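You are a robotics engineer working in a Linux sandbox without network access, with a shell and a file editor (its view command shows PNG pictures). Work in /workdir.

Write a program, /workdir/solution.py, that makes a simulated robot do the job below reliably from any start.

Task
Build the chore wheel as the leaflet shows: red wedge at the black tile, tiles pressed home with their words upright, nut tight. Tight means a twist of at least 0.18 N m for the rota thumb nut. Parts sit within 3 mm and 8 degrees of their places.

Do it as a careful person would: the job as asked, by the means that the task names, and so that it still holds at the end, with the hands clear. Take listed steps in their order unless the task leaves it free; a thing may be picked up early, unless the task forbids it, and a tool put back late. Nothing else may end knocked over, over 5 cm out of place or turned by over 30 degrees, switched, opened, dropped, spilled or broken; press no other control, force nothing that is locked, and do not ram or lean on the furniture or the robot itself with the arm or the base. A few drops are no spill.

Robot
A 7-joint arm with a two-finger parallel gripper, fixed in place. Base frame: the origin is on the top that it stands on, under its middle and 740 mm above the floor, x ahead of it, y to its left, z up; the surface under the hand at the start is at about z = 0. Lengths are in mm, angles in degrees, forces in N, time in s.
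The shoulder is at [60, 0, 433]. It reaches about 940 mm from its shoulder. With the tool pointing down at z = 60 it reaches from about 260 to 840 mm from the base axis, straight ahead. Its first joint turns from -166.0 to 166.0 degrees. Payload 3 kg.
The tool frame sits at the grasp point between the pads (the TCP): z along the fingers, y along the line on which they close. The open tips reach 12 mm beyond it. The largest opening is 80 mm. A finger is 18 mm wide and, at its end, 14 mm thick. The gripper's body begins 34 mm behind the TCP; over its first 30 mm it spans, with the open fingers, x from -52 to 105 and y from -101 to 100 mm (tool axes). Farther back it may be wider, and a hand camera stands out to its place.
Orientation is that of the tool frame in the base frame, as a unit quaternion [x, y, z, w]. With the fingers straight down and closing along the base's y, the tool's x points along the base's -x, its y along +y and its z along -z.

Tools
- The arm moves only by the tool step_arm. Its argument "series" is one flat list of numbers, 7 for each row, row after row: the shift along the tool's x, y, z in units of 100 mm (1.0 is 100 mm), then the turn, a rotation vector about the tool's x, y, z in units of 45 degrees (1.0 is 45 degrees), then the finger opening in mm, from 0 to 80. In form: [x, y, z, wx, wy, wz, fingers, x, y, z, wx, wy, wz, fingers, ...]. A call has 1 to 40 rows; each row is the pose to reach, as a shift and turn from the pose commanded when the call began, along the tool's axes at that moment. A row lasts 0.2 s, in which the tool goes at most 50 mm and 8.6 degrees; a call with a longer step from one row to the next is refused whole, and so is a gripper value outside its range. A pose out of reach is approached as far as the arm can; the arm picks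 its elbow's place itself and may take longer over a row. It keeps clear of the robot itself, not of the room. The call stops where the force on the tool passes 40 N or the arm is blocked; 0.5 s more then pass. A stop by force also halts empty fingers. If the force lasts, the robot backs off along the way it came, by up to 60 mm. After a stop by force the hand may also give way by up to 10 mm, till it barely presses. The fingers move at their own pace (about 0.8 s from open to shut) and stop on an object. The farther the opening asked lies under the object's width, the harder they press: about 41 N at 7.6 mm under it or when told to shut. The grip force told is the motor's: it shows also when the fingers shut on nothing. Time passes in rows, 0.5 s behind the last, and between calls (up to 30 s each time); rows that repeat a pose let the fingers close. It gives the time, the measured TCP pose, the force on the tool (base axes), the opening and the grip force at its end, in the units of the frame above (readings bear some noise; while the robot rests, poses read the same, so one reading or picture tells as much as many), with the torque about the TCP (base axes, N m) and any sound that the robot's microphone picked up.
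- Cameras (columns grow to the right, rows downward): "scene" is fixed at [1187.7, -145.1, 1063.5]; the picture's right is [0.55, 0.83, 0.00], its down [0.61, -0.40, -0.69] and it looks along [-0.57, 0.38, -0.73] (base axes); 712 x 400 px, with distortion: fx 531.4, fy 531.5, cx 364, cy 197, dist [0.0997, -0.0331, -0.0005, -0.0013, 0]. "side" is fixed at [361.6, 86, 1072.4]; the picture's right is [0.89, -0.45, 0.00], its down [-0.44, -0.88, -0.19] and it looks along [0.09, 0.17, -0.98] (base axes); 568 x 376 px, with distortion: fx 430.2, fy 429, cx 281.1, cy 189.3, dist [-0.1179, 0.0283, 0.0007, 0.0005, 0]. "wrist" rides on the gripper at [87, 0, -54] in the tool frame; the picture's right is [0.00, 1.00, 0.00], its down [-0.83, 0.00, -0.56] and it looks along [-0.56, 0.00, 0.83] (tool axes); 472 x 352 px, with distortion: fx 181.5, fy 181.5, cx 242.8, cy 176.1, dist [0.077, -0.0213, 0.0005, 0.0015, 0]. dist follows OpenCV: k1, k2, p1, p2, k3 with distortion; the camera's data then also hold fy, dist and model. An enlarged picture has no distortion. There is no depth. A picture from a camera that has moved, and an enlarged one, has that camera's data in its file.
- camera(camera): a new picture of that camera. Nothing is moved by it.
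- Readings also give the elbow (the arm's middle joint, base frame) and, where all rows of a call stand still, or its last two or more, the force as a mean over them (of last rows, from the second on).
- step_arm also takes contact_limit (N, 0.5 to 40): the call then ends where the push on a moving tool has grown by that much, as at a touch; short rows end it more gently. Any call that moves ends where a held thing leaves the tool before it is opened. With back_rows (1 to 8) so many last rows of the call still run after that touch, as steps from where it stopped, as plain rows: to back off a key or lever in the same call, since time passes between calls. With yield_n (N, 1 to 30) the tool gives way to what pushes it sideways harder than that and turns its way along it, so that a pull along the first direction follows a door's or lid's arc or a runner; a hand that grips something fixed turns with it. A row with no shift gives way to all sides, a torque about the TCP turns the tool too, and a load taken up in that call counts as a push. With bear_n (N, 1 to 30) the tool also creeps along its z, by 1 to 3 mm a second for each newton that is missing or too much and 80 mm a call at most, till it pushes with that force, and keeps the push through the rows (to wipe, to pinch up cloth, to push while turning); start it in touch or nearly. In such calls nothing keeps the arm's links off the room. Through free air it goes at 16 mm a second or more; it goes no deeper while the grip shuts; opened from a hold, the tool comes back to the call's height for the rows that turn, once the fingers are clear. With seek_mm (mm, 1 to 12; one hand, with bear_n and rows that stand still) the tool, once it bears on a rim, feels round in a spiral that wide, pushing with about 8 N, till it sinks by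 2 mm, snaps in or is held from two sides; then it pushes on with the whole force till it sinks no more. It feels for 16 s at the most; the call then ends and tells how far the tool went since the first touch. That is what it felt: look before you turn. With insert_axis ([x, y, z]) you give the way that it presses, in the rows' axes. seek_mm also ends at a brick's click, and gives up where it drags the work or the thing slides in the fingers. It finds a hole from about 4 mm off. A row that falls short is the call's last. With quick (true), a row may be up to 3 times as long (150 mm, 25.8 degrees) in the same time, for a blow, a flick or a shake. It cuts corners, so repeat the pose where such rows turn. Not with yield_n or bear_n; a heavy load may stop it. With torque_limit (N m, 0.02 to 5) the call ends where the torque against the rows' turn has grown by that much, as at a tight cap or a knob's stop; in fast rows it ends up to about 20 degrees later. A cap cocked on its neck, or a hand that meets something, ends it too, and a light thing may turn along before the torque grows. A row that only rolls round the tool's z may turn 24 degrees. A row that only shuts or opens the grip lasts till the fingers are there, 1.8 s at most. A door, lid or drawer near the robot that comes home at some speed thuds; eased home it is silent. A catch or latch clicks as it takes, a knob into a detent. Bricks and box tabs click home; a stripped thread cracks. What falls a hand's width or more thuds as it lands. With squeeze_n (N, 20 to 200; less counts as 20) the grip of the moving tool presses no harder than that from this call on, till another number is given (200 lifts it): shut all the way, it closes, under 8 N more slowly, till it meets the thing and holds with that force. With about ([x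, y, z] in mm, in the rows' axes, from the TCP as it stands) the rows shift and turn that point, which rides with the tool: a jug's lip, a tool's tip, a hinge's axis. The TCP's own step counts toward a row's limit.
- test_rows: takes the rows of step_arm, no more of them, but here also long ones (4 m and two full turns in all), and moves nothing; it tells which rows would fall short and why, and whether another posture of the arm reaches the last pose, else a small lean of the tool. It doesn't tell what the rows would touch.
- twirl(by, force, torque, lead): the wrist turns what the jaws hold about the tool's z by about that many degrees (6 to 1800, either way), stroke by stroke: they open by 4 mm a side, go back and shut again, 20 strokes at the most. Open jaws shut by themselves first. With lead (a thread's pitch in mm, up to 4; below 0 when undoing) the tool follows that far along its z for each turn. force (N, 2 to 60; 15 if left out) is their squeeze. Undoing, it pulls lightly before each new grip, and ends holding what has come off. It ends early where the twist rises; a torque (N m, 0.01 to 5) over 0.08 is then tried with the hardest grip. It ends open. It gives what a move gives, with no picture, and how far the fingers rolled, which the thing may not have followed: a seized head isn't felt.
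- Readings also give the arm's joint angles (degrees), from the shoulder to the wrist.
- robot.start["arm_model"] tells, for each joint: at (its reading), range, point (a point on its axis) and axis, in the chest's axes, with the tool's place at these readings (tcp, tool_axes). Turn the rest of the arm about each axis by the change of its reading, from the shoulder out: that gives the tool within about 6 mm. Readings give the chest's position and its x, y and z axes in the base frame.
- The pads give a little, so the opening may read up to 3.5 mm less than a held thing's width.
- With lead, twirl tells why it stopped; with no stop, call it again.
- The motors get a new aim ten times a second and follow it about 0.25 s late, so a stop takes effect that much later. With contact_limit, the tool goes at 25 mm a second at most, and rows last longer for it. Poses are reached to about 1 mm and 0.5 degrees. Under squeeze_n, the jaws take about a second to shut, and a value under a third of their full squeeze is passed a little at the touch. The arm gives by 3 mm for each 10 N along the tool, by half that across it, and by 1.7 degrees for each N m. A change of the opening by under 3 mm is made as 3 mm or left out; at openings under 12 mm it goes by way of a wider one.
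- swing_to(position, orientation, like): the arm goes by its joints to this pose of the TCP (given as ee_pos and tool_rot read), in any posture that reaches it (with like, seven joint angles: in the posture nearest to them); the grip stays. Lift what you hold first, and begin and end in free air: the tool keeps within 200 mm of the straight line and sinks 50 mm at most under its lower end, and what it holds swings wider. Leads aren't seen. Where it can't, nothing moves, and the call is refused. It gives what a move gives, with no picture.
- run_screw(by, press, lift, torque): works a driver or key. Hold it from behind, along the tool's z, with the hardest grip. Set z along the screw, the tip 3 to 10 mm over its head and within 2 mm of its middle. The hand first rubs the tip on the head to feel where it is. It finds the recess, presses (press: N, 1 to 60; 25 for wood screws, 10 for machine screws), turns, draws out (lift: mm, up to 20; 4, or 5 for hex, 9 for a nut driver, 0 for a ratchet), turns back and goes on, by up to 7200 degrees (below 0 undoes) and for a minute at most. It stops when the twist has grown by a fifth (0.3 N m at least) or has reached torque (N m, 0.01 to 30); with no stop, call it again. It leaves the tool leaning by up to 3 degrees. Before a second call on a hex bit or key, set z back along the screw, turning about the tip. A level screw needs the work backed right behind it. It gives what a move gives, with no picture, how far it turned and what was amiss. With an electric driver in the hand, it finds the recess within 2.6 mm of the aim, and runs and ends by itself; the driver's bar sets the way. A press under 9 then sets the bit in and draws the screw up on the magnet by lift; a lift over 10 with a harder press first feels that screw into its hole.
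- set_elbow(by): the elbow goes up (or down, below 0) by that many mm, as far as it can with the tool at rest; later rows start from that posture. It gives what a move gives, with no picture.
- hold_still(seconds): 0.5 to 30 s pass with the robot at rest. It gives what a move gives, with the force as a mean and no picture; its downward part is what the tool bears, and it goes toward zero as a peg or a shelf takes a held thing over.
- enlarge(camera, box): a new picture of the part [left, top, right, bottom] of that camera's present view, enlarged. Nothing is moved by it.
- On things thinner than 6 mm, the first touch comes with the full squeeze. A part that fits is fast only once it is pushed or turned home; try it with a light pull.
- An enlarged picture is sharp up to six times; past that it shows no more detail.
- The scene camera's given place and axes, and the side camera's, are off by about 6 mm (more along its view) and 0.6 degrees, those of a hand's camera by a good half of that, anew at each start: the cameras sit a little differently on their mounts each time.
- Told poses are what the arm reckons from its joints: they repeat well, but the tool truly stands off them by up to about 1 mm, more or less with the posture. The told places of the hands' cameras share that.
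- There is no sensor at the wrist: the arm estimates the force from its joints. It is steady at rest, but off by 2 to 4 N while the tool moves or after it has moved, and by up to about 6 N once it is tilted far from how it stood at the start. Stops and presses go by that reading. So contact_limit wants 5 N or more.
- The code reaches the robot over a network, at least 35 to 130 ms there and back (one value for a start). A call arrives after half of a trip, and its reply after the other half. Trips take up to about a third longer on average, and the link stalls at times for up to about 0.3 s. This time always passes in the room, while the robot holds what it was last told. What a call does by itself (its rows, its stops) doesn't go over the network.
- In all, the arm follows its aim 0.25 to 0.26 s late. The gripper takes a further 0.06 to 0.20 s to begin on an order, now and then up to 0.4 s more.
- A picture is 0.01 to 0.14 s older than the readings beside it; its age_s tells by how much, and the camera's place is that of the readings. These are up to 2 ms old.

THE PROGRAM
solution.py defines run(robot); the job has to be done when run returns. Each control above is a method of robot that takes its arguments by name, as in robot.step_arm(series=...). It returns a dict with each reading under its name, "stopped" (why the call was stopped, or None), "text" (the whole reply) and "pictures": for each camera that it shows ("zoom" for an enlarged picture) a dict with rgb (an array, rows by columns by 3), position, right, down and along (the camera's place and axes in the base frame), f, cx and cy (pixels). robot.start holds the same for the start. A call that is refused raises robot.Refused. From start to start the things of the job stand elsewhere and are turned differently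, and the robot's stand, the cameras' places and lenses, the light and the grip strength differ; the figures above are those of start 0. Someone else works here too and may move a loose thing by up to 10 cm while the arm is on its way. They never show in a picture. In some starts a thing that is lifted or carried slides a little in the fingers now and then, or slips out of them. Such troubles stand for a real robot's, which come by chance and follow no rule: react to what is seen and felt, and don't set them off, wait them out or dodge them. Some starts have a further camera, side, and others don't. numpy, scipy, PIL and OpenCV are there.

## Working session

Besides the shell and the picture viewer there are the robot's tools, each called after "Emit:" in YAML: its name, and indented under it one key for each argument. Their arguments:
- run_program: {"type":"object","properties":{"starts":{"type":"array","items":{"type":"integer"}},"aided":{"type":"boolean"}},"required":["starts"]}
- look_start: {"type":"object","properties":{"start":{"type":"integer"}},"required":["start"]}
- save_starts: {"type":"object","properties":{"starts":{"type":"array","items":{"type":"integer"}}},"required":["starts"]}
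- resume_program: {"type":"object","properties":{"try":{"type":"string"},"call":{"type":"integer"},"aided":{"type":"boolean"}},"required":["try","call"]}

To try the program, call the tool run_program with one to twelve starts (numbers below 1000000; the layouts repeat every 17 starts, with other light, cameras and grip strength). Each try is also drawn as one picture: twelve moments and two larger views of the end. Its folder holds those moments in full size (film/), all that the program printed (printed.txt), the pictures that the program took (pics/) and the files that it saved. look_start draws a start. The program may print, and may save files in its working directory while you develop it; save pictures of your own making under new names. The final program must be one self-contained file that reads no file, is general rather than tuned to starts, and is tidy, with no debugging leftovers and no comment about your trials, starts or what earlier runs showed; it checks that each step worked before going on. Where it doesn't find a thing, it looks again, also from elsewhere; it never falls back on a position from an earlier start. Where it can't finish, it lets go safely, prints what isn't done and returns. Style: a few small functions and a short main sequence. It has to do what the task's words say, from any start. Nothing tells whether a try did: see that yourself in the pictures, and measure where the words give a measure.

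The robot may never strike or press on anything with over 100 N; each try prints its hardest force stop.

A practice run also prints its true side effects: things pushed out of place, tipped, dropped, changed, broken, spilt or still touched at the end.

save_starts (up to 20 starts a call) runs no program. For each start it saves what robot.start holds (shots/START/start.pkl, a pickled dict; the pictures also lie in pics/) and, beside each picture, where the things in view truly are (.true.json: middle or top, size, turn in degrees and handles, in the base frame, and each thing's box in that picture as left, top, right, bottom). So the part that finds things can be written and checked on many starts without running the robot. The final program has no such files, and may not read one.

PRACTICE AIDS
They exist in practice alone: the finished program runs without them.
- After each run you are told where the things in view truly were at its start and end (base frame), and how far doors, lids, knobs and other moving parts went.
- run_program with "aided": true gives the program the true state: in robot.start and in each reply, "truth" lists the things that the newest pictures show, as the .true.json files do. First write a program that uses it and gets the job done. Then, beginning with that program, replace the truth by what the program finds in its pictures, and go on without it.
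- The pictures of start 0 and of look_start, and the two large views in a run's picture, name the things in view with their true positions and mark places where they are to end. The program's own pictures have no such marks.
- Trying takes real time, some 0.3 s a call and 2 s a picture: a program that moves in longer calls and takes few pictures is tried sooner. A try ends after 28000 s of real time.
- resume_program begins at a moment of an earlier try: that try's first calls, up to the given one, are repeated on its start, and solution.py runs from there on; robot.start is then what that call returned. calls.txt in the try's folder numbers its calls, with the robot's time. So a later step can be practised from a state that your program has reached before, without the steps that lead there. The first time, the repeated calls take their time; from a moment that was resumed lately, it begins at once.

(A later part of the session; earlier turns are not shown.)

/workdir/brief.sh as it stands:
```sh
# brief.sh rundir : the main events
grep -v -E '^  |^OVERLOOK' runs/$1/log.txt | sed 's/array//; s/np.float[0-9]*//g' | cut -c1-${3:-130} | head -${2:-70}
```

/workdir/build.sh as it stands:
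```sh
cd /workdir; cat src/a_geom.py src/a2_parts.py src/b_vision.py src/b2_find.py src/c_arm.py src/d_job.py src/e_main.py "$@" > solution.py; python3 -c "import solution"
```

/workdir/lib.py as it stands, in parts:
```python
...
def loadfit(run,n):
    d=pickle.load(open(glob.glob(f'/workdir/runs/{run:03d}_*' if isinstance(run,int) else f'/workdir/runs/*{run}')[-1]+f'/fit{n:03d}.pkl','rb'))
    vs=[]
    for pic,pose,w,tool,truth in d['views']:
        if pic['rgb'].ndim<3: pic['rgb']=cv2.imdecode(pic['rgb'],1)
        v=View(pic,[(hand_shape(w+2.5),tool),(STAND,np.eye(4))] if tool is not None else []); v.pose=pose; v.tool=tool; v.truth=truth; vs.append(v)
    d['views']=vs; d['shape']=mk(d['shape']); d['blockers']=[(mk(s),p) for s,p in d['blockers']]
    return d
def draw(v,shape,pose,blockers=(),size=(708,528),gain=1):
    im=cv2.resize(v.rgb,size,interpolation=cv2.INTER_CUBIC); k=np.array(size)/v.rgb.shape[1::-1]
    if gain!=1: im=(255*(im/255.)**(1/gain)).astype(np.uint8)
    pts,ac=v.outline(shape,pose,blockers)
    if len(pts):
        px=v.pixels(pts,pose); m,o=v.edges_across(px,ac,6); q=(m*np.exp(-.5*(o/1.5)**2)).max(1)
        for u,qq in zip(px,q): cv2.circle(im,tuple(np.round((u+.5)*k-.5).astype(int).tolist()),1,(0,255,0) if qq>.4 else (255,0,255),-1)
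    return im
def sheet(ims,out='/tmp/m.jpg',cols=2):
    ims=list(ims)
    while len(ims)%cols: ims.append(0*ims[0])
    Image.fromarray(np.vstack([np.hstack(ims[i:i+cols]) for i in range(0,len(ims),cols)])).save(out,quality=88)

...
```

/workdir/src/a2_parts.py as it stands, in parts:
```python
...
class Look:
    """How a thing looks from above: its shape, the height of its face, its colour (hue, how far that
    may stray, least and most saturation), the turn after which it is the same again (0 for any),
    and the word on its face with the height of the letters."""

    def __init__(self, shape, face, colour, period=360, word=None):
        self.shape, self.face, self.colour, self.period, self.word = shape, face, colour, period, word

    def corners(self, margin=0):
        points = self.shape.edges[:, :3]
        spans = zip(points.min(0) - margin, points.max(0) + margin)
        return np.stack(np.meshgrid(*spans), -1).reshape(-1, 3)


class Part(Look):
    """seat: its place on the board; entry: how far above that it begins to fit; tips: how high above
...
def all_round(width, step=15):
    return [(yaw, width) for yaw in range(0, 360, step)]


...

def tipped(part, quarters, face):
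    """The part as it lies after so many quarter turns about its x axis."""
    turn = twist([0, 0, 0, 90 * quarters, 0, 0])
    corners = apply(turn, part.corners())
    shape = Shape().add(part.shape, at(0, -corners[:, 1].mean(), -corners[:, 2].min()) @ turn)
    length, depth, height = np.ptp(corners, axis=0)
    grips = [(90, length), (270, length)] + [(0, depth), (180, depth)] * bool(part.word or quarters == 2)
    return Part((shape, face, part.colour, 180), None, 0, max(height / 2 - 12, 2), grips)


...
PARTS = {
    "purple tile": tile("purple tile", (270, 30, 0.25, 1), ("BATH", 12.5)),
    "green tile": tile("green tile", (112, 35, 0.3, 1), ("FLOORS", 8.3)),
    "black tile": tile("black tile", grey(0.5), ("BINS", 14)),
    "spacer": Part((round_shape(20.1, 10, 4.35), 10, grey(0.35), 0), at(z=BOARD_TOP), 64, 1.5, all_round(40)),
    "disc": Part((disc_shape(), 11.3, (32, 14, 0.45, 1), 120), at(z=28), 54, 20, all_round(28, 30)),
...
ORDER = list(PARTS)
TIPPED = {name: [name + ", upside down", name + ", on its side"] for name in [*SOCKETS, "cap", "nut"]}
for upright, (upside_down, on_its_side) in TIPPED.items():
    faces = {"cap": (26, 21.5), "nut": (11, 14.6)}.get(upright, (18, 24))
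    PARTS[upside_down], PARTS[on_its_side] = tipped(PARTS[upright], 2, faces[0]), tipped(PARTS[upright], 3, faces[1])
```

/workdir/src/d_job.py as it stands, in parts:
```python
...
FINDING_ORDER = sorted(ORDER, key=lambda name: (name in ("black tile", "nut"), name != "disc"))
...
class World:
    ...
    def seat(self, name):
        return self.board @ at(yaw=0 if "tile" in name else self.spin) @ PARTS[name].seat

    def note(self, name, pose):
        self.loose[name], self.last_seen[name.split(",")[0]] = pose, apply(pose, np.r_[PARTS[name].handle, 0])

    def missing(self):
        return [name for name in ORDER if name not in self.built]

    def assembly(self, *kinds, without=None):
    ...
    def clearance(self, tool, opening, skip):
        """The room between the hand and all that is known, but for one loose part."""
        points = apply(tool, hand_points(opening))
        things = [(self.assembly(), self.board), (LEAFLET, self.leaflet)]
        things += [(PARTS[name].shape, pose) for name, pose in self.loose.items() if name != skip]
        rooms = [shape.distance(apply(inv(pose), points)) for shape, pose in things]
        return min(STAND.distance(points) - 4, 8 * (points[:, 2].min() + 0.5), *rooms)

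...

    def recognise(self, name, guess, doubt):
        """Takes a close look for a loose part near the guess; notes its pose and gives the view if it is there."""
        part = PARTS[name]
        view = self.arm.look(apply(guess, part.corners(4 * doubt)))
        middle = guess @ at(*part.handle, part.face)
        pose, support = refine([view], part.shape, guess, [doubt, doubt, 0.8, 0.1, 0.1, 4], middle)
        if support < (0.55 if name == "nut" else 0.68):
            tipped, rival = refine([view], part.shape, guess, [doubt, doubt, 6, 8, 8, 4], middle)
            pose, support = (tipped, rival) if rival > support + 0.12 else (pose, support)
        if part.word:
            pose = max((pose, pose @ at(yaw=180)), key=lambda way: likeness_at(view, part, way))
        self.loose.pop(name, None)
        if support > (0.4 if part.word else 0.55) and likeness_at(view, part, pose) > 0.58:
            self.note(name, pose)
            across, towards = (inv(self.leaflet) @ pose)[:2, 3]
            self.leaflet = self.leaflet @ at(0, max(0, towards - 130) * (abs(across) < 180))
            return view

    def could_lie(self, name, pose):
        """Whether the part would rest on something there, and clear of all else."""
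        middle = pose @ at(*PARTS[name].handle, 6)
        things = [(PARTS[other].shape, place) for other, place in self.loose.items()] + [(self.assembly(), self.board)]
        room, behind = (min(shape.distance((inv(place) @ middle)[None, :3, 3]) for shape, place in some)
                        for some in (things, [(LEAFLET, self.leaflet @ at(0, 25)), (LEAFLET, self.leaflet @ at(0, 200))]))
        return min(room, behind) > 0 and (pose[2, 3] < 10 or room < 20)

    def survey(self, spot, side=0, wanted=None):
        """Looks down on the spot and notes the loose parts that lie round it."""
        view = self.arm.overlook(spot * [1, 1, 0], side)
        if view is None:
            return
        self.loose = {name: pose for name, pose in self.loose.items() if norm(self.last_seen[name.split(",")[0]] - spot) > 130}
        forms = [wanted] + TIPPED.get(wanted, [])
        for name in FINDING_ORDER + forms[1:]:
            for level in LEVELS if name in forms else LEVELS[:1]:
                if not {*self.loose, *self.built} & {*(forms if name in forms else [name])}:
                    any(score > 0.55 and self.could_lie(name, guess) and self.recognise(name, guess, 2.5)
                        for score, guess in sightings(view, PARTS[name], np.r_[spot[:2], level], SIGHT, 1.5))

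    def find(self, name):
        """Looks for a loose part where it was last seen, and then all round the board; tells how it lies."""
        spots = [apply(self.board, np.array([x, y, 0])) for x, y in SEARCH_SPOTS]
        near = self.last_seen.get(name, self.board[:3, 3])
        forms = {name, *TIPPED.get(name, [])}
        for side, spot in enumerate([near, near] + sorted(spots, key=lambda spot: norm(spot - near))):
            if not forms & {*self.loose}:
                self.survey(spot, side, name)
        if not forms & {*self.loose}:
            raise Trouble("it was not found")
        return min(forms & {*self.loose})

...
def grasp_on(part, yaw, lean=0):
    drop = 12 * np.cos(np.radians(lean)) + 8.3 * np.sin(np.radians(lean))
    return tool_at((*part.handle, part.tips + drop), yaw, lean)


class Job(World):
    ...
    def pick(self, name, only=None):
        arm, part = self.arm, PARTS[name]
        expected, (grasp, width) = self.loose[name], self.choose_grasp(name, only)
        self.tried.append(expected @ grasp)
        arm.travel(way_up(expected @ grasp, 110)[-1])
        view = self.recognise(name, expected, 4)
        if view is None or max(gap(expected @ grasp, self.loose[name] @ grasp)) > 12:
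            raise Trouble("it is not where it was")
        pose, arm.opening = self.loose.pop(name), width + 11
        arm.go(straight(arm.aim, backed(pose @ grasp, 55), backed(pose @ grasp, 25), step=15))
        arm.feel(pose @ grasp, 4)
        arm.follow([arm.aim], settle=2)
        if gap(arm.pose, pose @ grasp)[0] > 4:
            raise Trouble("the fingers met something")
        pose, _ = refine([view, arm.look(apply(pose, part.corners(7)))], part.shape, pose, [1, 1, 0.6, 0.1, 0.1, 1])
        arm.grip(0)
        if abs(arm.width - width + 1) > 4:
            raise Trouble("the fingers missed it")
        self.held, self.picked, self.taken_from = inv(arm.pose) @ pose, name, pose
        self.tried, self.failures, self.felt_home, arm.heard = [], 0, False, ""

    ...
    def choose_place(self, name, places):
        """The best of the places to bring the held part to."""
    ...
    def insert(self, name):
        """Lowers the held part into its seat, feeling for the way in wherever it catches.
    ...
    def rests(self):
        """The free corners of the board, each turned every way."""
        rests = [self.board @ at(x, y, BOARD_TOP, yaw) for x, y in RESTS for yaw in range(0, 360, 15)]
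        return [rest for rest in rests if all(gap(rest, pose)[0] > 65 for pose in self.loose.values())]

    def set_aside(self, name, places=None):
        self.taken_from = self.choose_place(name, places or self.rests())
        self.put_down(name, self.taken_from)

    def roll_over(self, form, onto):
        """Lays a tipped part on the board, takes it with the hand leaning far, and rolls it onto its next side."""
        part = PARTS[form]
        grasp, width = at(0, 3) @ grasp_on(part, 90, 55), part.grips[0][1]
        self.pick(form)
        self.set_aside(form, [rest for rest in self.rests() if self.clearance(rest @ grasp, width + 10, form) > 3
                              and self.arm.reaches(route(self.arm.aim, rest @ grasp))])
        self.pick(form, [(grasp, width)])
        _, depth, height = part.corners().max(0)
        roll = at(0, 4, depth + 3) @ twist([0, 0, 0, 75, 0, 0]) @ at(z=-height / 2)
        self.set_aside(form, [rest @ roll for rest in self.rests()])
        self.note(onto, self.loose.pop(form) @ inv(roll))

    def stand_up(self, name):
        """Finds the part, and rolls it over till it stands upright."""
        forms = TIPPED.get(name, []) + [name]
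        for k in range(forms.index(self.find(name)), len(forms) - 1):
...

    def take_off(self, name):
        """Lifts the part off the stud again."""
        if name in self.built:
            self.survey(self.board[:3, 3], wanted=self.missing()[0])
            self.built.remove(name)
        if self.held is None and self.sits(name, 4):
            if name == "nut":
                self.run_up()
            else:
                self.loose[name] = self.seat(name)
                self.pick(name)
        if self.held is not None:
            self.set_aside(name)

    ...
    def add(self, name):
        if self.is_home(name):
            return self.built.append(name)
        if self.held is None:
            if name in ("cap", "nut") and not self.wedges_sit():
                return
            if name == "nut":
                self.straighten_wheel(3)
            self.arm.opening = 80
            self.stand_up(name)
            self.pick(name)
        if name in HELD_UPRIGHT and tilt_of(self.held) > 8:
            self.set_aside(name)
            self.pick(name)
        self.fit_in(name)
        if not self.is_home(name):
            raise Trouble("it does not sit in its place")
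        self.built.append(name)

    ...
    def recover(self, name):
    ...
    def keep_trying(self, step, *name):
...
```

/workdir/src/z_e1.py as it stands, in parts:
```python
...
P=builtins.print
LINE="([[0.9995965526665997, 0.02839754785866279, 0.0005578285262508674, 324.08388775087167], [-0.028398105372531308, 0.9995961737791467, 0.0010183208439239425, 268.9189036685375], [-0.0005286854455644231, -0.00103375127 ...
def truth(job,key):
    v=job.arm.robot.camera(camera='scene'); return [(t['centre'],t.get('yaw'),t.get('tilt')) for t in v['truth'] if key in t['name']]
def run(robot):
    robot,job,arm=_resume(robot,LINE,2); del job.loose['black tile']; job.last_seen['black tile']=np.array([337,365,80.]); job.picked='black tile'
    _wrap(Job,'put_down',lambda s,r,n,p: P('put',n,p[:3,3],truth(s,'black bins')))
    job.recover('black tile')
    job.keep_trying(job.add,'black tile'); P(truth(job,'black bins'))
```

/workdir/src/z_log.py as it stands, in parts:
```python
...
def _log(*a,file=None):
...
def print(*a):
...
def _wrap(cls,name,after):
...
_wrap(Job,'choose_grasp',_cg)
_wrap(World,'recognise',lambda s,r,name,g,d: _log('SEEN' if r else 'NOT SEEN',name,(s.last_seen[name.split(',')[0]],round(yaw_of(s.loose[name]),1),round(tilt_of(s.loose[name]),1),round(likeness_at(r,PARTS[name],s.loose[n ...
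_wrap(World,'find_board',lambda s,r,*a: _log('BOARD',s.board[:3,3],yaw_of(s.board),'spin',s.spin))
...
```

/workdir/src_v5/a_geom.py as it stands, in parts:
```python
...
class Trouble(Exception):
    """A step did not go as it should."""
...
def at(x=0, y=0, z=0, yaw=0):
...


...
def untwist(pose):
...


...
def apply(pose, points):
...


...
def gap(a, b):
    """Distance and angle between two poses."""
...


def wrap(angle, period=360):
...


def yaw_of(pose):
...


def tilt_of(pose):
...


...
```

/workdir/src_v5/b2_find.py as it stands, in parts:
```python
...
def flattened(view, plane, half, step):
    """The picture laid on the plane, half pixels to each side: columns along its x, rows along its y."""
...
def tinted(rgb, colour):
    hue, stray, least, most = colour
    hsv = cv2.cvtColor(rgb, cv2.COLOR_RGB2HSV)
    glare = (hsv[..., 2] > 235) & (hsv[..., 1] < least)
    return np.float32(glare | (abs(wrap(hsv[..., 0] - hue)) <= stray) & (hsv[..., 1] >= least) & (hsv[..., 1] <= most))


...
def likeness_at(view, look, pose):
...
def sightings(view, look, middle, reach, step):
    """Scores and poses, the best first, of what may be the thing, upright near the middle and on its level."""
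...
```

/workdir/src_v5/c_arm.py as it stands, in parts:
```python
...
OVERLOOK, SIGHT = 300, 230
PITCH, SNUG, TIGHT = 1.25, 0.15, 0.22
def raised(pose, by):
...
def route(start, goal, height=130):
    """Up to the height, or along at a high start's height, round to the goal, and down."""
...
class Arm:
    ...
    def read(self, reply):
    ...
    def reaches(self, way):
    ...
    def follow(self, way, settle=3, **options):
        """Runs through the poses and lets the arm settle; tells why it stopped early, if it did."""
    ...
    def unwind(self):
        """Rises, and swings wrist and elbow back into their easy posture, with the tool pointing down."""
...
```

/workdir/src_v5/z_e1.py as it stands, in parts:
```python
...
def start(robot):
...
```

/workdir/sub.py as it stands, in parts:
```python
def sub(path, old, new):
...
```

```bash
cd /workdir && grep -E "SEEN|GRASP|SEATED|OVERLOOK|WEDGES|!!|TIGHT|pick |recognise|slip|left the" runs/049_start88/log.txt | sed 's/array//; s/np.float[0-9]*//g' | cut -c1-170 | head -64
```

```text
!! 170.8 0.0 33.2
OVERLOOK [324.08 268.92   0.  ] True t 181.3
NOT SEATED black tile spin 0.0 t 198.6
OVERLOOK [337. 365.   0.] True t 204.2
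  [6] recognise<survey<find [-1.69  1.33  0.06  0.    0.   -1.34] 0.85
SEEN black tile, upside down (([324.81, 366.33,  18.06]), (-1.3), (0.0), (1.0))
GRASP black tile, upside down yaw 90 lean 20 56.0 [452.02  54.14  34.18  88.66] t 204.2
  [7] recognise<pick<roll_over [ 0.34 -1.78 -1.22  0.03 -0.01  0.03] 0.84
SEEN black tile, upside down (([325.12, 364.55,  16.84]), (-1.3), (0.0), (1.0))
    feel<pick [325.1 364.5  33. ] F [-0.8, -0.5, -1.1] w 67.0 j [-23, 17, 30, -40] t 218.9 
    grip<pick [325.3 364.5  33.1] F [3.0, 0.4, -0.8] w 62.6 j [-23, 17, 30, -40] t 221.8 
!! black tile - the fingers missed it
OVERLOOK [324.02 268.74   0.  ] True t 233.1
NOT SEATED black tile spin 0.0 t 250.5
OVERLOOK [325.12 364.55   0.  ] True t 256.2
  [14] recognise<survey<find [-0.82 -1.86 -0.07  0.   -0.   -0.5 ] 0.43
  [15] recognise<survey<find [-0.25 -0.04  4.92 -0.39 -7.68  1.87] 0.47
NOT SEEN black tile, upside down [473.62 234.05   3.  ]
  [16] recognise<survey<find [-1.3   0.11  0.56  0.    0.   -1.23] 0.87
SEEN black tile, upside down (([323.82, 366.16,  18.56]), (-1.2), (0.0), (1.0))
GRASP black tile, upside down yaw 90 lean 0 56.0 [451.3   54.23  32.56  88.77] t 256.2
  [17] recognise<pick<roll_over [ 0.13  2.21 -1.75  0.   -0.01 -0.03] 0.67
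  [18] recognise<pick<roll_over [-0.54 -2.37 -5.08  2.94 -0.09  0.01] 0.88
SEEN black tile, upside down (([323.28, 364.72,  13.51]), (-1.2), (2.9), (1.0))
    feel<pick [323.2 362.8  37.3] F [0.4, 0.3, 1.4] w 67.0 j [-5, 60, 5, -84] t 271.3 stopped in row 6: touch
    feel<pick [322.9 362.4  36.9] F [0.5, -0.7, 0.7] w 67.0 j [-5, 60, 5, -84] t 272.3 stopped in row 2: touch
!! black tile - the fingers met something
OVERLOOK [322.92 268.8    0.  ] True t 283.8
NOT SEATED black tile spin 0.0 t 301.1
OVERLOOK [323.28 364.72   0.  ] True t 306.7
  [24] recognise<survey<find [-1.45  1.52  0.36  0.    0.   -1.15] 0.85
SEEN black tile, upside down (([323.33, 366.25,  18.36]), (-1.2), (0.0), (1.0))
!! black tile - there is no way to take hold of it
OVERLOOK [323.12 268.74   0.  ] True t 321.1
NOT SEATED black tile spin 0.0 t 338.5
OVERLOOK [323.33 366.25   0.  ] True t 344.2
  [30] recognise<survey<find [ 0.51 -0.69 -2.25 -0.02 -0.   -1.78] 0.91
SEEN black tile, upside down (([362.2 , 443.83,   0.75]), (158.2), (0.0), (1.0))
GRASP black tile, upside down yaw -90 lean 0 56.0 [536.94  55.75  14.75  68.22] t 344.2
  [31] recognise<pick<roll_over [ 0.18 -0.37 -1.87 -0.03 -0.    0.02] 0.9
SEEN black tile, upside down (([362.18, 444.25,  -1.12]), (158.2), (0.1), (1.0))
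    feel<pick [362.  443.7  12.9] F [2.0, -0.4, 0.1] w 67.0 j [-12, 36, 15, -39] t 358.1 
    grip<pick [362.1 443.7  13.1] F [1.9, -0.4, 0.2] w 55.3 j [-12, 36, 15, -39] t 361.1 
!! black tile - there is no way to take hold of it
OVERLOOK [322.95 268.61  -0.  ] True t 385.7
OVERLOOK [425.25 371.4    0.  ] True t 390.8
  [34] recognise<survey<find [-0.73  0.42 -1.13  0.07 -0.   -1.1 ] 0.97
SEEN black tile, upside down (([425.46, 370.57,  16.87]), (133.9), (0.1), (1.0))
GRASP black tile, upside down yaw -90 lean 0 56.0 [520.48  45.4   30.87  43.9 ] t 390.8
  [35] recognise<pick<roll_over [ 0.38 -0.23  0.11 -0.02 -0.   -0.05] 0.93
SEEN black tile, upside down (([425.36, 371.01,  16.98]), (133.8), (0.1), (0.82))
    feel<pick [425.5 371.4  31.1] F [0.8, 1.4, -0.8] w 67.0 j [0, 0, 11, 2] t 404.7 
    grip<pick [425.4 371.4  31.3] F [0.9, 0.5, -0.4] w 55.3 j [0, 0, 11, 1] t 407.7 
!! black tile - there is no way to take hold of it
OVERLOOK [323.88 267.97  -0.  ] True t 430.8
OVERLOOK [425.92 371.02   0.  ] True t 435.9
  [38] recognise<survey<find [ 1.12 -0.12 -1.1   0.06 -0.   -1.11] 0.98
SEEN black tile, upside down (([425.2 , 371.88,  16.9 ]), (133.9), (0.1), (1.0))
GRASP black tile, upside down yaw -90 lean 0 56.0 [521.23  45.52  30.9   43.89] t 435.9
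  [39] recognise<pick<roll_over [-0.32 -0.17 -0.18 -0.02 -0.   -0.1 ] 0.93
SEEN black tile, upside down (([425.55, 371.78,  16.72]), (133.8), (0.0), (0.93))
    feel<pick [425.  372.2  30.3] F [0.0, 0.2, 0.5] w 67.0 j [0, -1, 10, 3] t 449.8 
    grip<pick [424.8 372.2  30.5] F [-0.9, 0.5, 1.3] w 55.3 j [0, -1, 11, 3] t 452.3 
!! black tile - there is no way to take hold of it
```

```bash
cd /workdir && python3 - <<'E'
from sub import sub
sub('d_job.py','''    def recognise(self, name, guess, doubt):
        """Takes a close look for a loose part near the guess; notes its pose and gives the view if it is there."""
''','''    def examine(self, name, guess, doubt):
        """A close look for a loose part near the guess: how surely it is there (0: not at all), its pose, the view."""
''')
sub('d_job.py','''        self.loose.pop(name, None)
        if support > (0.4 if part.word else 0.55) and likeness_at(view, part, pose) > 0.58:
            self.note(name, pose)
            across, towards = (inv(self.leaflet) @ pose)[:2, 3]
            self.leaflet = self.leaflet @ at(0, max(0, towards - 130) * (abs(across) < 180))
            return view
''','''        shows = support > (0.4 if part.word else 0.55 if name in ORDER else 0.7) and likeness_at(view, part, pose) > 0.58
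        return shows * (support + bool(part.word)), pose, view

    def recognise(self, name, guess, doubt):
        """Notes the part's pose, and gives the view, if it is near the guess."""
        sure, pose, view = self.examine(name, guess, doubt)
        self.loose.pop(name, None)
        if sure:
            self.note(name, pose)
            return view
''')
sub('d_job.py','''    def note(self, name, pose):
        self.loose[name], self.last_seen[name.split(",")[0]] = pose, apply(pose, np.r_[PARTS[name].handle, 0])
''','''    def note(self, name, pose):
        """Notes where a loose part lies; the leaflet must stand behind it."""
        self.loose[name], self.last_seen[name.split(",")[0]] = pose, apply(pose, np.r_[PARTS[name].handle, 0])
        across, towards = (inv(self.leaflet) @ pose)[:2, 3]
        self.leaflet = self.leaflet @ at(0, max(0, towards - 130) * (abs(across) < 180))
''')
sub('d_job.py','''        return min(room, behind) > 0 and (pose[2, 3] < 10 or room < 20)
''','''        socket = name not in ORDER and gap(pose, self.seat("black tile"))[0] < 12
        return min(room, behind) > 0 and (pose[2, 3] < 10 or room < 20) and not socket
''')
sub('d_job.py','''        """Whether the part would rest on something there, and clear of all else."""''','''        """Whether the part would rest on something there, clear of all else, and is not just an empty socket."""''')
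sub('d_job.py','''        forms = [wanted] + TIPPED.get(wanted, [])
        for name in FINDING_ORDER + forms[1:]:
            for level in LEVELS if name in forms else LEVELS[:1]:
                if not {*self.loose, *self.built} & {*(forms if name in forms else [name])}:
                    any(score > 0.55 and self.could_lie(name, guess) and self.recognise(name, guess, 2.5)
                        for score, guess in sightings(view, PARTS[name], np.r_[spot[:2], level], SIGHT, 1.5))
''','''        for name in (name for name in FINDING_ORDER if name not in self.loose and name not in self.built):
            forms, levels = ([name] + TIPPED.get(name, []), LEVELS) if name == wanted else ([name], LEVELS[:1])
            found = [(form, *self.examine(form, guess, 2.5)) for form in forms for level in levels
                     for score, guess in sightings(view, PARTS[form], np.r_[spot[:2], level], SIGHT, 1.5)
                     if score > 0.55 and self.could_lie(form, guess)]
            form, sure, pose, _ = max(found, key=lambda one: one[1], default=[None] * 4)
            if sure:
                self.note(form, pose)
''')
sub('d_job.py','''        forms = {name, *TIPPED.get(name, [])}
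''','''        forms, self.arm.opening = {name, *TIPPED.get(name, [])}, 80
''')
sub('d_job.py','''            self.arm.opening = 80
            self.stand_up''','''            self.stand_up''')
sub('d_job.py','''        self.tried.append(expected @ grasp)
''','''        self.tried, arm.opening = self.tried + [expected @ grasp], 80
''')
sub('d_job.py','''    def set_aside(self, name, places=None):
        self.taken_from = self.choose_place(name, places or self.rests())
''','''    def set_aside(self, name, places):
        self.taken_from = self.choose_place(name, places)
''')
s=open('src/d_job.py').read().replace('self.set_aside(name)','self.set_aside(name, self.rests())').replace('width + 10, form) > 3','width + 10, form) > 1'); open('src/d_job.py','w').write(s)
s=open('src/z_log.py').read()
i=s.index("_wrap(World,'recognise'"); j=s.index('\n',i)
s=s[:i]+"_wrap(World,'examine',lambda s,r,name,g,d: _log('SEEN' if r[0] else 'NOT SEEN',name,r[1][:3,3].round(1),round(yaw_of(r[1])),round(tilt_of(r[1])),'sure %.2f like %.2f'%(r[0],likeness_at(r[2],PARTS[name],r[1]))))"+s[j:]
open('src/z_log.py','w').write(s)
s=open('src/z_e1.py').read().replace("    job.recover(","""    g=at(0,3)@grasp_on(PARTS['black tile, upside down'],90,55); arm.unwind()
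    for r in job.rests():
        c=job.clearance(r@g,66,'')
        if c>1: P(untwist(inv(job.board)@r)[[0,1,5]].round(),round(c,1),arm.reaches(route(arm.aim,r@g)),end='; ')
    P()
    job.recover(""")
open('src/z_e1.py','w').write(s)
E
sh build.sh src/z_log.py src/z_exp.py src/z_e1.py && python3 -c "import solution"
```

```text
(no output)
```

Emit:
resume_program:
  try: "048_start88"
  call: 98
  aided: true

```text
start 88: the program ran to its end; ended at 347 s after 149 calls; force stops 0; side effects: none; picture: runs/050_start88/film.png
truly, at the start (base frame, mm): rota board middle [325.0, 289.0, 41.0], turned -1.0 degrees; nylon spacer middle [123.0, 238.0, 9.0], turned 180.0 degrees; rota disc middle [55.0, 365.0, 23.0], turned 0.0 degrees; hub cap middle [-13.0, 238.0, 17.0], turned -180.0 degrees; red room wedge middle [577.0, 235.0, 17.0], turned -6.0 degrees; yellow room wedge middle [593.0, 396.0, 17.0], turned -6.0 degrees; blue room wedge middle [585.0, 315.0, 17.0], turned -6.0 degrees; rota thumb nut middle [55.0, 238.0, 12.0], turned -180.0 degrees; black bins tile middle [685.0, 218.0, 13.0], turned 84.0 degrees; green floors tile middle [703.0, 389.0, 13.0], turned 84.0 degrees; purple bath tile middle [694.0, 303.0, 13.0], turned 84.0 degrees; chore wheel leaflet middle [388.0, 603.0, 133.0], turned -1.0 degrees; grey disc tray middle [55.0, 320.0, 6.0], turned 0.0 degrees; hulled strawberry middle [500.0, 790.0, 187.0], turned 180.0 degrees; grey piece tray middle [625.0, 311.0, 6.0], turned -6.0 degrees; green t-shirt middle [-29.0, 588.0, 46.0], its own corners (two of the hem, then the upper outer ends) [[14.0, 687.0, 2.0], [-5.0, 655.0, 2.0], [-69.0, 685.0, 31.0], [-55.0, 685.0, 4.0]], the middle of its top edge [-50.0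, 530.0, 79.0], 12% lying open
truly, at the end (base frame, mm): rota board middle [325.0, 288.0, 41.0], turned -1.0 degrees; nylon spacer middle [123.0, 238.0, 9.0], turned 180.0 degrees; rota disc middle [55.0, 365.0, 23.0], turned 0.0 degrees; hub cap middle [-13.0, 238.0, 17.0], turned -180.0 degrees; red room wedge middle [577.0, 235.0, 17.0], turned -6.0 degrees; yellow room wedge middle [593.0, 396.0, 17.0], turned -6.0 degrees; blue room wedge middle [585.0, 315.0, 17.0], turned -6.0 degrees; rota thumb nut middle [55.0, 238.0, 12.0], turned -180.0 degrees; black bins tile middle [326.0, 365.0, 27.0], turned -1.0 degrees; green floors tile middle [417.0, 196.0, 27.0], turned -1.0 degrees; purple bath tile middle [229.0, 201.0, 27.0], turned -1.0 degrees; chore wheel leaflet middle [388.0, 603.0, 133.0], turned -1.0 degrees; grey disc tray middle [55.0, 320.0, 6.0], turned 0.0 degrees; grey piece tray middle [625.0, 311.0, 6.0], turned -6.0 degrees; blue network plug middle [668.0, 497.0, 7.0], turned -157.0 degrees; blue network plug middle [708.0, 497.0, 7.0], turned 29.0 degrees
171.7 55.1 43.0
[ 100.   55. -165.] 1.4 True; [ 100.   55. -150.] 1.4 True; [ 100.   55. -135.] 1.4 True; [ 100.   55. -120.] 1.4 True; [ 100.   55. -105.] 1.4 True; [100.  55. -90.] 1.4 True; [100.  55. -75.] 1.4 True; [100.  55. -60.] 1.4 True; [-100.   55.   75.] 1.4 True; [-100.   55.   90.] 1.4 True; [100. 105. 135.] 1.4 False; [100. 105. 150.] 1.4 False; [100. 105. 165.] 1.4 False; [ 100.  105. -165.] 1.4 True; [ 100.  105. -150.] 1.4 True; [ 100.  105. -135.] 1.4 True; [ 100.  105. -120.] 1.4 True; [-100.  105.  120.] 1.4 True; [-100.  105.  135.] 1.4 True; [-100.  105.  150.] 1.4 False; [-100.  105.  165.] 1.4 False; [-100.  105. -165.] 1.4 False; [-100.  105. -150.] 1.4 True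; [-100.  105. -135.] 1.4 True; 
put black tile, on its side [226.87 376.29  18.12] [([227.0, 376.0, 30.0], -46.0, 90)]
put black tile, on its side [441.03 320.44  26.86] [([426.0, 321.0, 27.0], 89.0, 0)]
black tile - it is not where it was
[([326.0, 365.0, 27.0], -1.0, 0)]
```

```bash
cd /workdir && cat > sl.sh <<'E'
grep -E "SEEN|GRASP|SEATED|OVERLOOK|WEDGES|!!|TIGHT|grip<pick|feel<put|left the" runs/$1/log.txt | sed 's/array//; s/np.float[0-9]*//g; s/stopped in row//' | cut -c1-${3:-130} | head -${2:-50}
E
sh sl.sh 050_start88
```

```text
!! 171.7 55.1 43.0
OVERLOOK [324.08 268.92   0.  ] True t 186.0
NOT SEATED black tile spin 0.0 t 203.2
OVERLOOK [337. 365.   0.] True t 208.8
NOT SEEN black tile, upside down [475.3 233.4   2.9] 89 0 sure 0.00 like 1.00
SEEN black tile, upside down [325.  390.1  18. ] -1 0 sure 0.72 like 1.00
NOT SEEN black tile, upside down [470.7 240.3  18.3] 89 0 sure 0.00 like 1.00
NOT SEEN black tile, upside down [327.5 325.4  24.4] 176 12 sure 0.00 like 1.00
SEEN black tile, upside down [328.2 368.5  41.4] -1 0 sure 0.72 like 1.00
NOT SEEN black tile, upside down [329.4 325.4  25.4] 177 11 sure 0.00 like 1.00
SEEN black tile, on its side [329.  324.8  17. ] 177 0 sure 0.81 like 1.00
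NOT SEEN black tile, on its side [295.2 400.   17.5] -1 0 sure 0.00 like 1.00
GRASP black tile, on its side yaw -90 lean 0 56.0 [421.75  50.38  30.97  86.55] t 208.8
SEEN black tile, on its side [329.3 325.2  17.6] 176 0 sure 0.84 like 1.00
    grip<pick [329.3 325.7  32.1] F [2.2, 1.2, 1.0] w 55.9 j [-6, 58, 5, -82] t 230.7 
    feel<put_down [227.6 376.7  32.1] F [1.1, -2.2, 2.1] w 55.9 j [-12, 72, 8, -34] t 240.9  13: touch
    feel<put_down [227.7 376.9  32. ] F [1.6, -2.6, 2.8] w 55.9 j [-12, 72, 8, -34] t 242.1  3: touch
GRASP black tile, on its side yaw 90 lean 55 56.0 [408.91  66.25  33.81 223.43] t 246.8
SEEN black tile, on its side [227.3 375.9  18. ] 134 0 sure 0.96 like 1.00
    grip<pick [225.2 374.2  34.1] F [0.3, 1.0, -0.7] w 55.9 j [-17, -147, 53, 16] t 267.4 
    feel<put_down [426.3 320.9  33.5] F [1.6, -1.7, 1.4] w 55.9 j [-11, 37, -15, 23] t 286.5  13: touch
    feel<put_down [426.4 320.9  33.5] F [1.8, -1.6, 1.4] w 55.9 j [-11, 37, -15, 23] t 287.7  3: touch
GRASP black tile yaw 90 lean 0 56 [486.35  41.29  39.48  -1.57] t 292.4
SEEN black tile [426.9 321.3  18.6] 89 0 sure 1.87 like 0.80
!! black tile - it is not where it was
OVERLOOK [323.94 268.56   0.  ] True t 305.1
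GRASP black tile yaw 90 lean 0 56 [487.78  41.21  40.09 178.69] t 305.1
SEEN black tile [426.  320.6  18.6] 89 0 sure 1.94 like 0.80
    grip<pick [426.3 320.5  40.4] F [0.2, -1.0, 0.6] w 55.1 j [0, -2, 7, -136] t 324.5 
SEATED black tile spin 0.0 t 346.8
```

```bash
cd /workdir && cat > /tmp/dark.py <<'E'
import sys; sys.path.insert(0,'/workdir')
from lib import *
import re
out=[]
for f in sorted(glob.glob('runs/03[6-9]_*/log.txt')+glob.glob('runs/04[018]_*/log.txt')):
    L=open(f).read().split('\n'); T=[];B=[]
    for i,l in enumerate(L):
        if l.startswith('SEEN black tile'):
            m=re.match(r'\s+\[(\d+)\] recognise',L[i-1])
            if m:
                d=loadfit(f.split('/')[1],int(m.group(1))); rgb,_=flattened(d['views'][0],d['result'][0]@at(z=18),26,1)
                T.append(int(np.percentile(rgb.max(2)[16:37],35)))
        if l.startswith('GRASP black'):
            for k in L[i:i+14]:
                m=re.match(r'\s+\[(\d+)\] see_board',k)
                if m:
                    d=loadfit(f.split('/')[1],int(m.group(1))); rgb,s=flattened(d['views'][0],d['result'][0]@at(60,70,18),26,1)
                    B.append(int(np.percentile(rgb.max(2),35)))
    if T: out.append(f'{max(T)}/{min(B) if B else 0}')
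print(*out)
E
python3 /tmp/dark.py
```

```text
53/0 94/193 44/122 100/112 49/124 74/92 73/161 66/145 72/164 77/157 109/143 83/142 82/115 73/136 55/121 72/134 47/123 59/104 47/135 49/118 69/145 89/151 91/115 60/104 71/131 48/112 45/0 78/110
```

```bash
cd /workdir && python3 - <<'E'
from sub import sub
sub('b2_find.py','''    hue, stray, least, most = colour
''','''    hue, stray, least, most, brightest = (*colour, 255)[:5]
''')
sub('b2_find.py','''    return np.float32(glare | (abs(wrap(hsv[..., 0] - hue)) <= stray) & (hsv[..., 1] >= least) & (hsv[..., 1] <= most))
''','''    vivid = (hsv[..., 1] >= least) & (hsv[..., 1] <= most) & (hsv[..., 2] <= brightest)
    return np.float32(glare | vivid & (abs(wrap(hsv[..., 0] - hue)) <= stray))
''')
sub('a2_parts.py','''def tipped(part, quarters, face):
    """The part as it lies after so many quarter turns about its x axis."""
''','''def tipped(name, quarters):
    """The part as it lies after so many quarter turns about its x axis."""
    part, face = PARTS[name], {"cap": (26, 21.5), "nut": (11, 14.6)}.get(name, (18, 24))[quarters % 2]
''')
sub('a2_parts.py','''    return Part((shape, face, part.colour, 180), None,''','''    colour = *part.colour, 120 if name == "black tile" else 255
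    return Part((shape, face, colour, 180), None,''')
sub('a2_parts.py','''for upright, (upside_down, on_its_side) in TIPPED.items():
    faces = {"cap": (26, 21.5), "nut": (11, 14.6)}.get(upright, (18, 24))
    PARTS[upside_down], PARTS[on_its_side] = tipped(PARTS[upright], 2, faces[0]), tipped(PARTS[upright], 3, faces[1])
''','''PARTS.update({form: tipped(name, 2 + k) for name, forms in TIPPED.items() for k, form in enumerate(forms)})
''')
sub('a2_parts.py','''that
    may stray, least and most saturation), the turn after which it is the same again (0 for any),
    and the word on its face with the height of the letters."""''','''that
    may stray, least and most saturation, and at will the most brightness), the turn after which it
    is the same again (0 for any), and the word on its face with the height of the letters."""''')
sub('d_job.py','''        self.note(onto, self.loose.pop(form) @ inv(roll))
''','''        if not self.recognise(onto, self.loose.pop(form) @ inv(roll), 4):
            raise Trouble("it has not rolled as it should")
''')
old=open('src_v4/z_e1.py').read()
open('src/z_e1.py','w').write(old[:old.index('def run')]+'''def truth(job,key):
    v=job.arm.robot.camera(camera='scene'); return [(t['centre'],t.get('yaw'),t.get('tilt')) for t in v['truth'] if key in t['name']]
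def tip(job,n,quarters):
    PARTS[n+', 0'],PARTS[n+', 1']=tipped(n,0),tipped(n,1)
    if n=='nut': PARTS[n+', 0'].face=16
    job.note(n+', 0',job.loose.pop(n)); F=[n+', 0',n+', 1',n+', upside down']
    try:
        for k in range(quarters): job.roll_over(F[k],F[k+1])
    except Trouble as t: P('tip',t)
    job.loose={k:v for k,v in job.loose.items() if ',' not in k}; job.arm.unwind()
def run(robot):
    robot,job,arm=start(robot); del job.loose['cap']; job.picked='cap'
    _wrap(Job,'put_down',lambda s,r,n,p: P('put',n,truth(s,n[:3])))
    arm.follow([raised(arm.aim,30)]); job.set_aside('cap',job.rests())
    tip(job,'cap',2)
    job.keep_trying(job.add,'cap'); P(truth(job,'cap'))
    job.pick('nut'); job.set_aside('nut',job.rests())
    tip(job,'nut',2)
    job.keep_trying(job.stand_up,'nut'); P(truth(job,'nut'))
''')
E
sh build.sh src/z_log.py src/z_exp.py src/z_e1.py && python3 -c "import solution"
```

```text
(no output)
```

Emit:
resume_program:
  try: "041_start70"
  call: 285
  aided: true

```text
start 70: the program crashed; ended at 525 s after 67 calls; force stops 0; side effects: none; picture: runs/051_start70/film.png
truly, at the start (base frame, mm): rota board middle [383.0, 291.0, 41.0], turned -4.0 degrees; nylon spacer middle [174.0, 244.0, 9.0], turned -177.0 degrees; rota disc middle [100.0, 368.0, 23.0], turned 3.0 degrees; hub cap middle [38.0, 238.0, 17.0], turned -177.0 degrees; red room wedge middle [632.0, 234.0, 17.0], turned 1.0 degrees; yellow room wedge middle [629.0, 395.0, 17.0], turned 1.0 degrees; blue room wedge middle [631.0, 314.0, 17.0], turned 1.0 degrees; rota thumb nut middle [106.0, 241.0, 12.0], turned -177.0 degrees; black bins tile middle [742.0, 230.0, 13.0], turned 91.0 degrees; green floors tile middle [739.0,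 402.0, 13.0], turned 91.0 degrees; purple bath tile middle [741.0, 316.0, 13.0], turned 91.0 degrees; grey disc tray middle [102.0, 323.0, 6.0], turned 3.0 degrees; chore wheel leaflet middle [446.0, 587.0, 133.0], turned 2.0 degrees
truly, at the end (base frame, mm): rota board middle [382.0, 291.0, 41.0], turned -4.0 degrees; rota disc middle [381.0, 271.0, 47.0], turned -3.0 degrees; hub cap middle [380.0, 270.0, 58.0], turned 71.0 degrees; red room wedge middle [383.0, 311.0, 46.0], turned -3.0 degrees; yellow room wedge middle [415.0, 249.0, 46.0], turned -124.0 degrees; blue room wedge middle [345.0, 253.0, 46.0], turned 117.0 degrees; rota thumb nut middle [113.0, 264.0, 12.0], turned 177.0 degrees; black bins tile middle [387.0, 368.0, 27.0], turned -4.0 degrees; green floors tile middle [470.0, 195.0, 27.0], turned -4.0 degrees; purple bath tile middle [283.0, 207.0, 27.0], turned -4.0 degrees; grey disc tray middle [102.0, 323.0, 6.0], turned 3.0 degrees; green t-shirt middle [21.0, 588.0, 46.0], its own corners (two of the hem, then the upper outer ends) [[64.0, 687.0, 2.0], [46.0, 655.0, 2.0], [-18.0, 686.0, 31.0], [-4.0, 685.0, 4.0]], the middle of its top edge [0.0, 530.0, 79.0], 12% lying open; chore wheel leaflet middle [446.0, 587.0, 133.0], turned 2.0 degrees
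432.4 41.5 31.0
hover [-0.06 -0.99 24.89  0.27  0.06] aim [-0.06 -0.99 24.89] [1.7, 2.9, -0.2] None
put cap [([488.0, 369.0, 31.0], 89.0, 0)]
tip there is no way to take hold of it
[([380.0, 270.0, 58.0], 71.0, 0)]
Traceback (most recent call last):
  File "solution.py", line 1460, in run
    job.pick('nut'); job.set_aside('nut',job.rests())
                     ~~~~~~~~~~~~~^^^^^^^^^^^^^^^^^^^
  File "solution.py", line 1153, in set_aside
    self.put_down(name, self.taken_from)
    ~~~~~~~~~~~~~^^^^^^^^^^^^^^^^^^^^^^^
  File "solution.py", line 1403, in _g
    r=f(self,*a,**k); after(self,r,*a); return r
  File "solution.py", line 1056, in put_down
    self.arm.travel(raised(goal, 15))
    ~~~~~~~~~~~~~~~^^^^^^^^^^^^^^^^^^
  File "solution.py", line 661, in travel
    self.go(route(self.aim, goal, height), within)
    ~~~~~~~^^^^^^^^^^^^^^^^^^^^^^^^^^^^^^^^^^^^^^^
  File "solution.py", line 637, in go
    stopped = self.follow(way)
  File "solution.py", line 630, in follow
    raise Trouble("it slipped out of the fingers")
<run_path>.Trouble: it slipped out of the fingers
```

```bash
cd /workdir && python3 - <<'E'
from sub import sub
sub('a2_parts.py','''    grips = [(90, length), (270, length)] + [(0, depth), (180, depth)] * bool(part.word or quarters == 2)
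''','''    grips = all_round(length) if length - depth < 1 else [(90, length), (270, length), (0, depth), (180, depth)]
''')
s=open('src/z_e1.py').read()
s=s.replace("    job.pick('nut'); job.set_aside('nut',job.rests())\n","    def aside(n): job.stand_up(n); job.pick(n); job.set_aside(n,job.rests())\n    job.keep_trying(aside,'nut')\n")
open('src/z_e1.py','w').write(s)
E
sh build.sh src/z_log.py src/z_exp.py src/z_e1.py && python3 -c "import solution"
```

```text
(no output)
```

Emit:
resume_program:
  try: "041_start70"
  call: 285
  aided: true

```text
start 70: the program crashed; ended at 1127 s after 527 calls; force stops 0; side effects: rota hub cap is still touched; picture: runs/052_start70/film.png
truly, at the start (base frame, mm): rota board middle [383.0, 291.0, 41.0], turned -4.0 degrees; nylon spacer middle [174.0, 244.0, 9.0], turned -177.0 degrees; rota disc middle [100.0, 368.0, 23.0], turned 3.0 degrees; hub cap middle [38.0, 238.0, 17.0], turned -177.0 degrees; red room wedge middle [632.0, 234.0, 17.0], turned 1.0 degrees; yellow room wedge middle [629.0, 395.0, 17.0], turned 1.0 degrees; blue room wedge middle [631.0, 314.0, 17.0], turned 1.0 degrees; rota thumb nut middle [106.0, 241.0, 12.0], turned -177.0 degrees; black bins tile middle [742.0, 230.0, 13.0], turned 91.0 degrees; green floors tile middle [739.0, 402.0, 13.0], turned 91.0 degrees; purple bath tile middle [741.0, 316.0, 13.0], turned 91.0 degrees; grey disc tray middle [102.0, 323.0, 6.0], turned 3.0 degrees; chore wheel leaflet middle [446.0, 587.0, 133.0], turned 2.0 degrees
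truly, at the end (base frame, mm): rota board middle [381.0, 289.0, 41.0], turned -4.0 degrees; rota disc middle [380.0, 269.0, 47.0], turned -3.0 degrees; hub cap middle [380.0, 268.0, 79.0], turned -22.0 degrees; red room wedge middle [383.0, 309.0, 46.0], turned -3.0 degrees; yellow room wedge middle [414.0, 247.0, 46.0], turned -124.0 degrees; blue room wedge middle [345.0, 251.0, 46.0], turned 117.0 degrees; rota thumb nut middle [106.0, 241.0, 12.0], turned -177.0 degrees; black bins tile middle [387.0, 366.0, 27.0], turned -4.0 degrees; green floors tile middle [469.0, 193.0, 27.0], turned -4.0 degrees; purple bath tile middle [282.0, 206.0, 27.0], turned -4.0 degrees; grey disc tray middle [102.0, 323.0, 6.0], turned 3.0 degrees; grey piece tray middle [671.0, 315.0, 6.0], turned 1.0 degrees; chore wheel leaflet middle [446.0, 587.0, 133.0], turned 2.0 degrees; blue network plug middle [718.0, 496.0, 7.0], turned -157.0 degrees; blue network plug middle [758.0, 496.0, 7.0], turned 29.0 degrees
432.4 41.5 31.0
hover [-0.02 -1.03 24.89  0.27  0.07] aim [-0.02 -1.03 24.89] [1.7, 2.9, -0.2] None
put cap [([488.0, 369.0, 31.0], 90.0, 0)]
put cap, 0 [([484.0, 320.0, 31.0], 89.0, 0)]
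put cap, 0 [([484.0, 374.0, 39.0], 102.0, 90)]
put cap, 1 [([487.0, 318.0, 40.0], 41.0, 90)]
put cap, 1 [([285.0, 332.0, 31.0], 86.0, 180)]
cap - it does not go in
cap - it does not go in
put cap [([285.0, 331.0, 31.0], 88.0, 180)]
put cap, upside down [([285.0, 331.0, 31.0], 142.0, 180)]
put cap, upside down [([480.0, 397.0, 40.0], 102.0, 90)]
cap - it has not rolled as it should
cap - it was not found
put cap, on its side [([284.0, 332.0, 40.0], 87.0, 90)]
put cap, on its side [([284.0, 332.0, 31.0], -91.0, 180)]
cap - it does not go in
cap - it does not go in
put cap [([283.0, 331.0, 31.0], -95.0, 180)]
cap - it does not go in
Traceback (most recent call last):
  File "solution.py", line 1459, in run
    job.keep_trying(job.add,'cap'); P(truth(job,'cap'))
    ~~~~~~~~~~~~~~~^^^^^^^^^^^^^^^
  File "solution.py", line 1324, in keep_trying
    raise Trouble("gave up")
<run_path>.Trouble: gave up
```

```bash
cd /workdir; grep -E "SEEN cap|!!|OVERLOOK" -B2 runs/052_start70/log.txt | grep -E "SEEN cap|!!|examine" | sed -E 's/^ +\[([0-9]+)\] examine\S* .*\] ([0-9.]+)$/[\1]\2/' | tr '\n' ' ' | sed -E 's/(like [0-9.]+) /\1\n/g; s/ +/ /g' | cut -c1-170 | head -48
```

```text
!! 432.4 41.5 31.0 [7]0.87 SEEN cap, 0 [487.7 370.2 17.3] -93 0 sure 0.87 like 1.00
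[9]0.98 SEEN cap, 0 [484.1 320.2 17.5] -94 0 sure 0.98 like 1.00
[11]0.9 SEEN cap, 1 [483.9 374.4 17.5] -78 0 sure 0.90 like 1.00
[12]0.91 SEEN cap, 1 [483.2 375.5 16.4] -78 0 sure 0.91 like 1.00
[14]0.97 SEEN cap, 1 [487.7 318.1 16.2] -139 0 sure 0.97 like 1.00
[16]0.89 SEEN cap, upside down [285. 332.3 17.5] -80 0 sure 0.89 like 1.00
[22]0.87 SEEN cap [284.8 332.3 16.9] 0 0 sure 0.87 like 1.00
[23]0.86 SEEN cap, upside down [284.7 332.3 17.6] -1 0 sure 0.86 like 1.00
[24]0.19 [25]0.26 NOT SEEN cap, on its side [235.5 393.3 3. ] 177 0 sure 0.00 like 1.00
[26]0.18 [27]0.23 NOT SEEN cap, on its side [244.2 323.6 3. ] 2 0 sure 0.00 like 1.00
[28]0.32 [29]0.3 NOT SEEN cap, on its side [382.1 341.9 18.3] 81 0 sure 0.00 like 1.00
[30]0.2 [31]0.25 NOT SEEN cap, on its side [237.3 393. 18.1] -3 0 sure 0.00 like 1.00
[32]0.39 [33]0.46 NOT SEEN cap, on its side [369.9 358.8 37.5] 87 0 sure 0.00 like 1.00
[34]0.37 [35]0.36 NOT SEEN cap, on its side [383.4 341.6 37.6] 87 0 sure 0.00 like 0.96
[36]0.26 [37]0.31 NOT SEEN cap, on its side [415.6 269.5 37.8] 164 0 sure 0.00 like 1.00
[38]0.76 SEEN cap [285.2 332.5 17.2] 0 0 sure 0.76 like 1.00
!! cap - it does not go in !! cap - it does not go in [93]0.86 SEEN cap [284.5 331.7 17. ] 1 0 sure 0.86 like 1.00
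[94]0.87 SEEN cap, upside down [284.4 331.6 17.6] 0 0 sure 0.87 like 1.00
[95]0.2 [96]0.22 NOT SEEN cap, on its side [235. 392.7 3. ] -3 0 sure 0.00 like 1.00
[97]0.24 [98]0.21 NOT SEEN cap, on its side [243.7 327.5 3.1] 3 0 sure 0.00 like 1.00
[99]0.37 [100]0.4 NOT SEEN cap, on its side [383. 339.8 18.8] 87 0 sure 0.00 like 1.00
[101]0.19 [102]0.24 NOT SEEN cap, on its side [236.7 392.1 18. ] 176 0 sure 0.00 like 1.00
[103]0.25 [104]0.26 NOT SEEN cap, on its side [424.2 264.2 17.4] 163 0 sure 0.00 like 1.00
[105]0.4 [106]0.52 NOT SEEN cap, on its side [379.7 358. 27.1] 84 12 sure 0.00 like 1.00
[107]0.33 [108]0.34 NOT SEEN cap, on its side [376.5 342.8 38.2] 82 0 sure 0.00 like 0.98
[109]0.27 [110]0.3 NOT SEEN cap, on its side [414.9 269. 37.6] 166 0 sure 0.00 like 1.00
[111]0.82 SEEN cap, upside down [285. 331.4 17.4] 2 0 sure 0.82 like 1.00
[113]0.83 SEEN cap, upside down [284.1 331.6 17.9] 57 0 sure 0.83 like 1.00
[115]0.15 [116]0.16 NOT SEEN cap, on its side [488.4 363.5 18.8] -77 0 sure 0.00 like 1.00
!! cap - it has not rolled as it should [132]0.35 [133]0.42 NOT SEEN cap, on its side [404.4 358.9 38.1] 87 0 sure 0.00 like 1.00
[134]0.2 [135]0.23 NOT SEEN cap, on its side [535.1 302.1 2.9] -3 0 sure 0.00 like 1.00
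[136]0.33 [137]0.34 NOT SEEN cap, on its side [378.3 340.2 17.6] 86 0 sure 0.00 like 0.85
[138]0.35 [139]0.51 NOT SEEN cap, on its side [401.5 359.2 41.6] 87 13 sure 0.00 like 1.00
[140]0.22 [141]0.22 NOT SEEN cap, on its side [529.9 228.9 3.2] 177 0 sure 0.00 like 1.00
[142]0.31 [143]0.39 NOT SEEN cap, on its side [383.5 338.8 18.3] 83 0 sure 0.00 like 0.98
[144]0.21 [145]0.21 NOT SEEN cap, on its side [527.2 280.6 18.2] -3 0 sure 0.00 like 1.00
[146]0.48 [147]0.46 NOT SEEN cap, on its side [378.6 358.7 37.7] 86 0 sure 0.00 like 1.00
[148]0.32 [149]0.32 NOT SEEN cap, on its side [386.7 343.1 38.1] 84 0 sure 0.00 like 0.94
[150]0.18 [151]0.25 NOT SEEN cap, on its side [527. 231.7 3. ] 1 0 sure 0.00 like 1.00
[152]0.45 [153]0.52 NOT SEEN cap, on its side [414.3 256.8 17.6] 146 0 sure 0.00 like 1.00
[154]0.26 [155]0.26 NOT SEEN cap, on its side [529.2 276.3 18.2] -4 0 sure 0.00 like 1.00
[156]0.41 [157]0.42 NOT SEEN cap, on its side [401.5 352.5 38.1] 86 0 sure 0.00 like 0.96
[158]0.27 [159]0.32 NOT SEEN cap, upside down [848.1 553.6 3.2] 0 0 sure 0.00 like 1.00
[160]0.15 [161]0.22 NOT SEEN cap, on its side [854.8 454.5 3. ] 0 0 sure 0.00 like 1.00
[162]0.25 [163]0.25 NOT SEEN cap, on its side [850.1 526.3 2.6] 0 0 sure 0.00 like 1.00
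[164]0.2 [165]0.2 NOT SEEN cap, on its side [859. 456. 3.7] -3 0 sure 0.00 like 1.00
[166]0.16 [167]0.19 NOT SEEN cap, on its side [849.9 426.7 2.6] 1 0 sure 0.00 like 1.00
[168]0.29 [169]0.24 NOT SEEN cap, on its side [537.8 282.6 2.9] -3 0 sure 0.00 like 0.84
```

```bash
cd /workdir && python3 - <<'E'
from lib import *
ims=[]
for n in (7,11,22,38,111,115):
    d=loadfit(52,n); v=d['views'][0]; im=draw(v,d['shape'],d['result'][0],d['blockers'],size=(472,352),gain=1.3); cv2.putText(im,str(n),(5,20),0,.7,(255,255,0),2); ims.append(im)
sheet(ims,cols=3)
E
```

```text
(no output)
```

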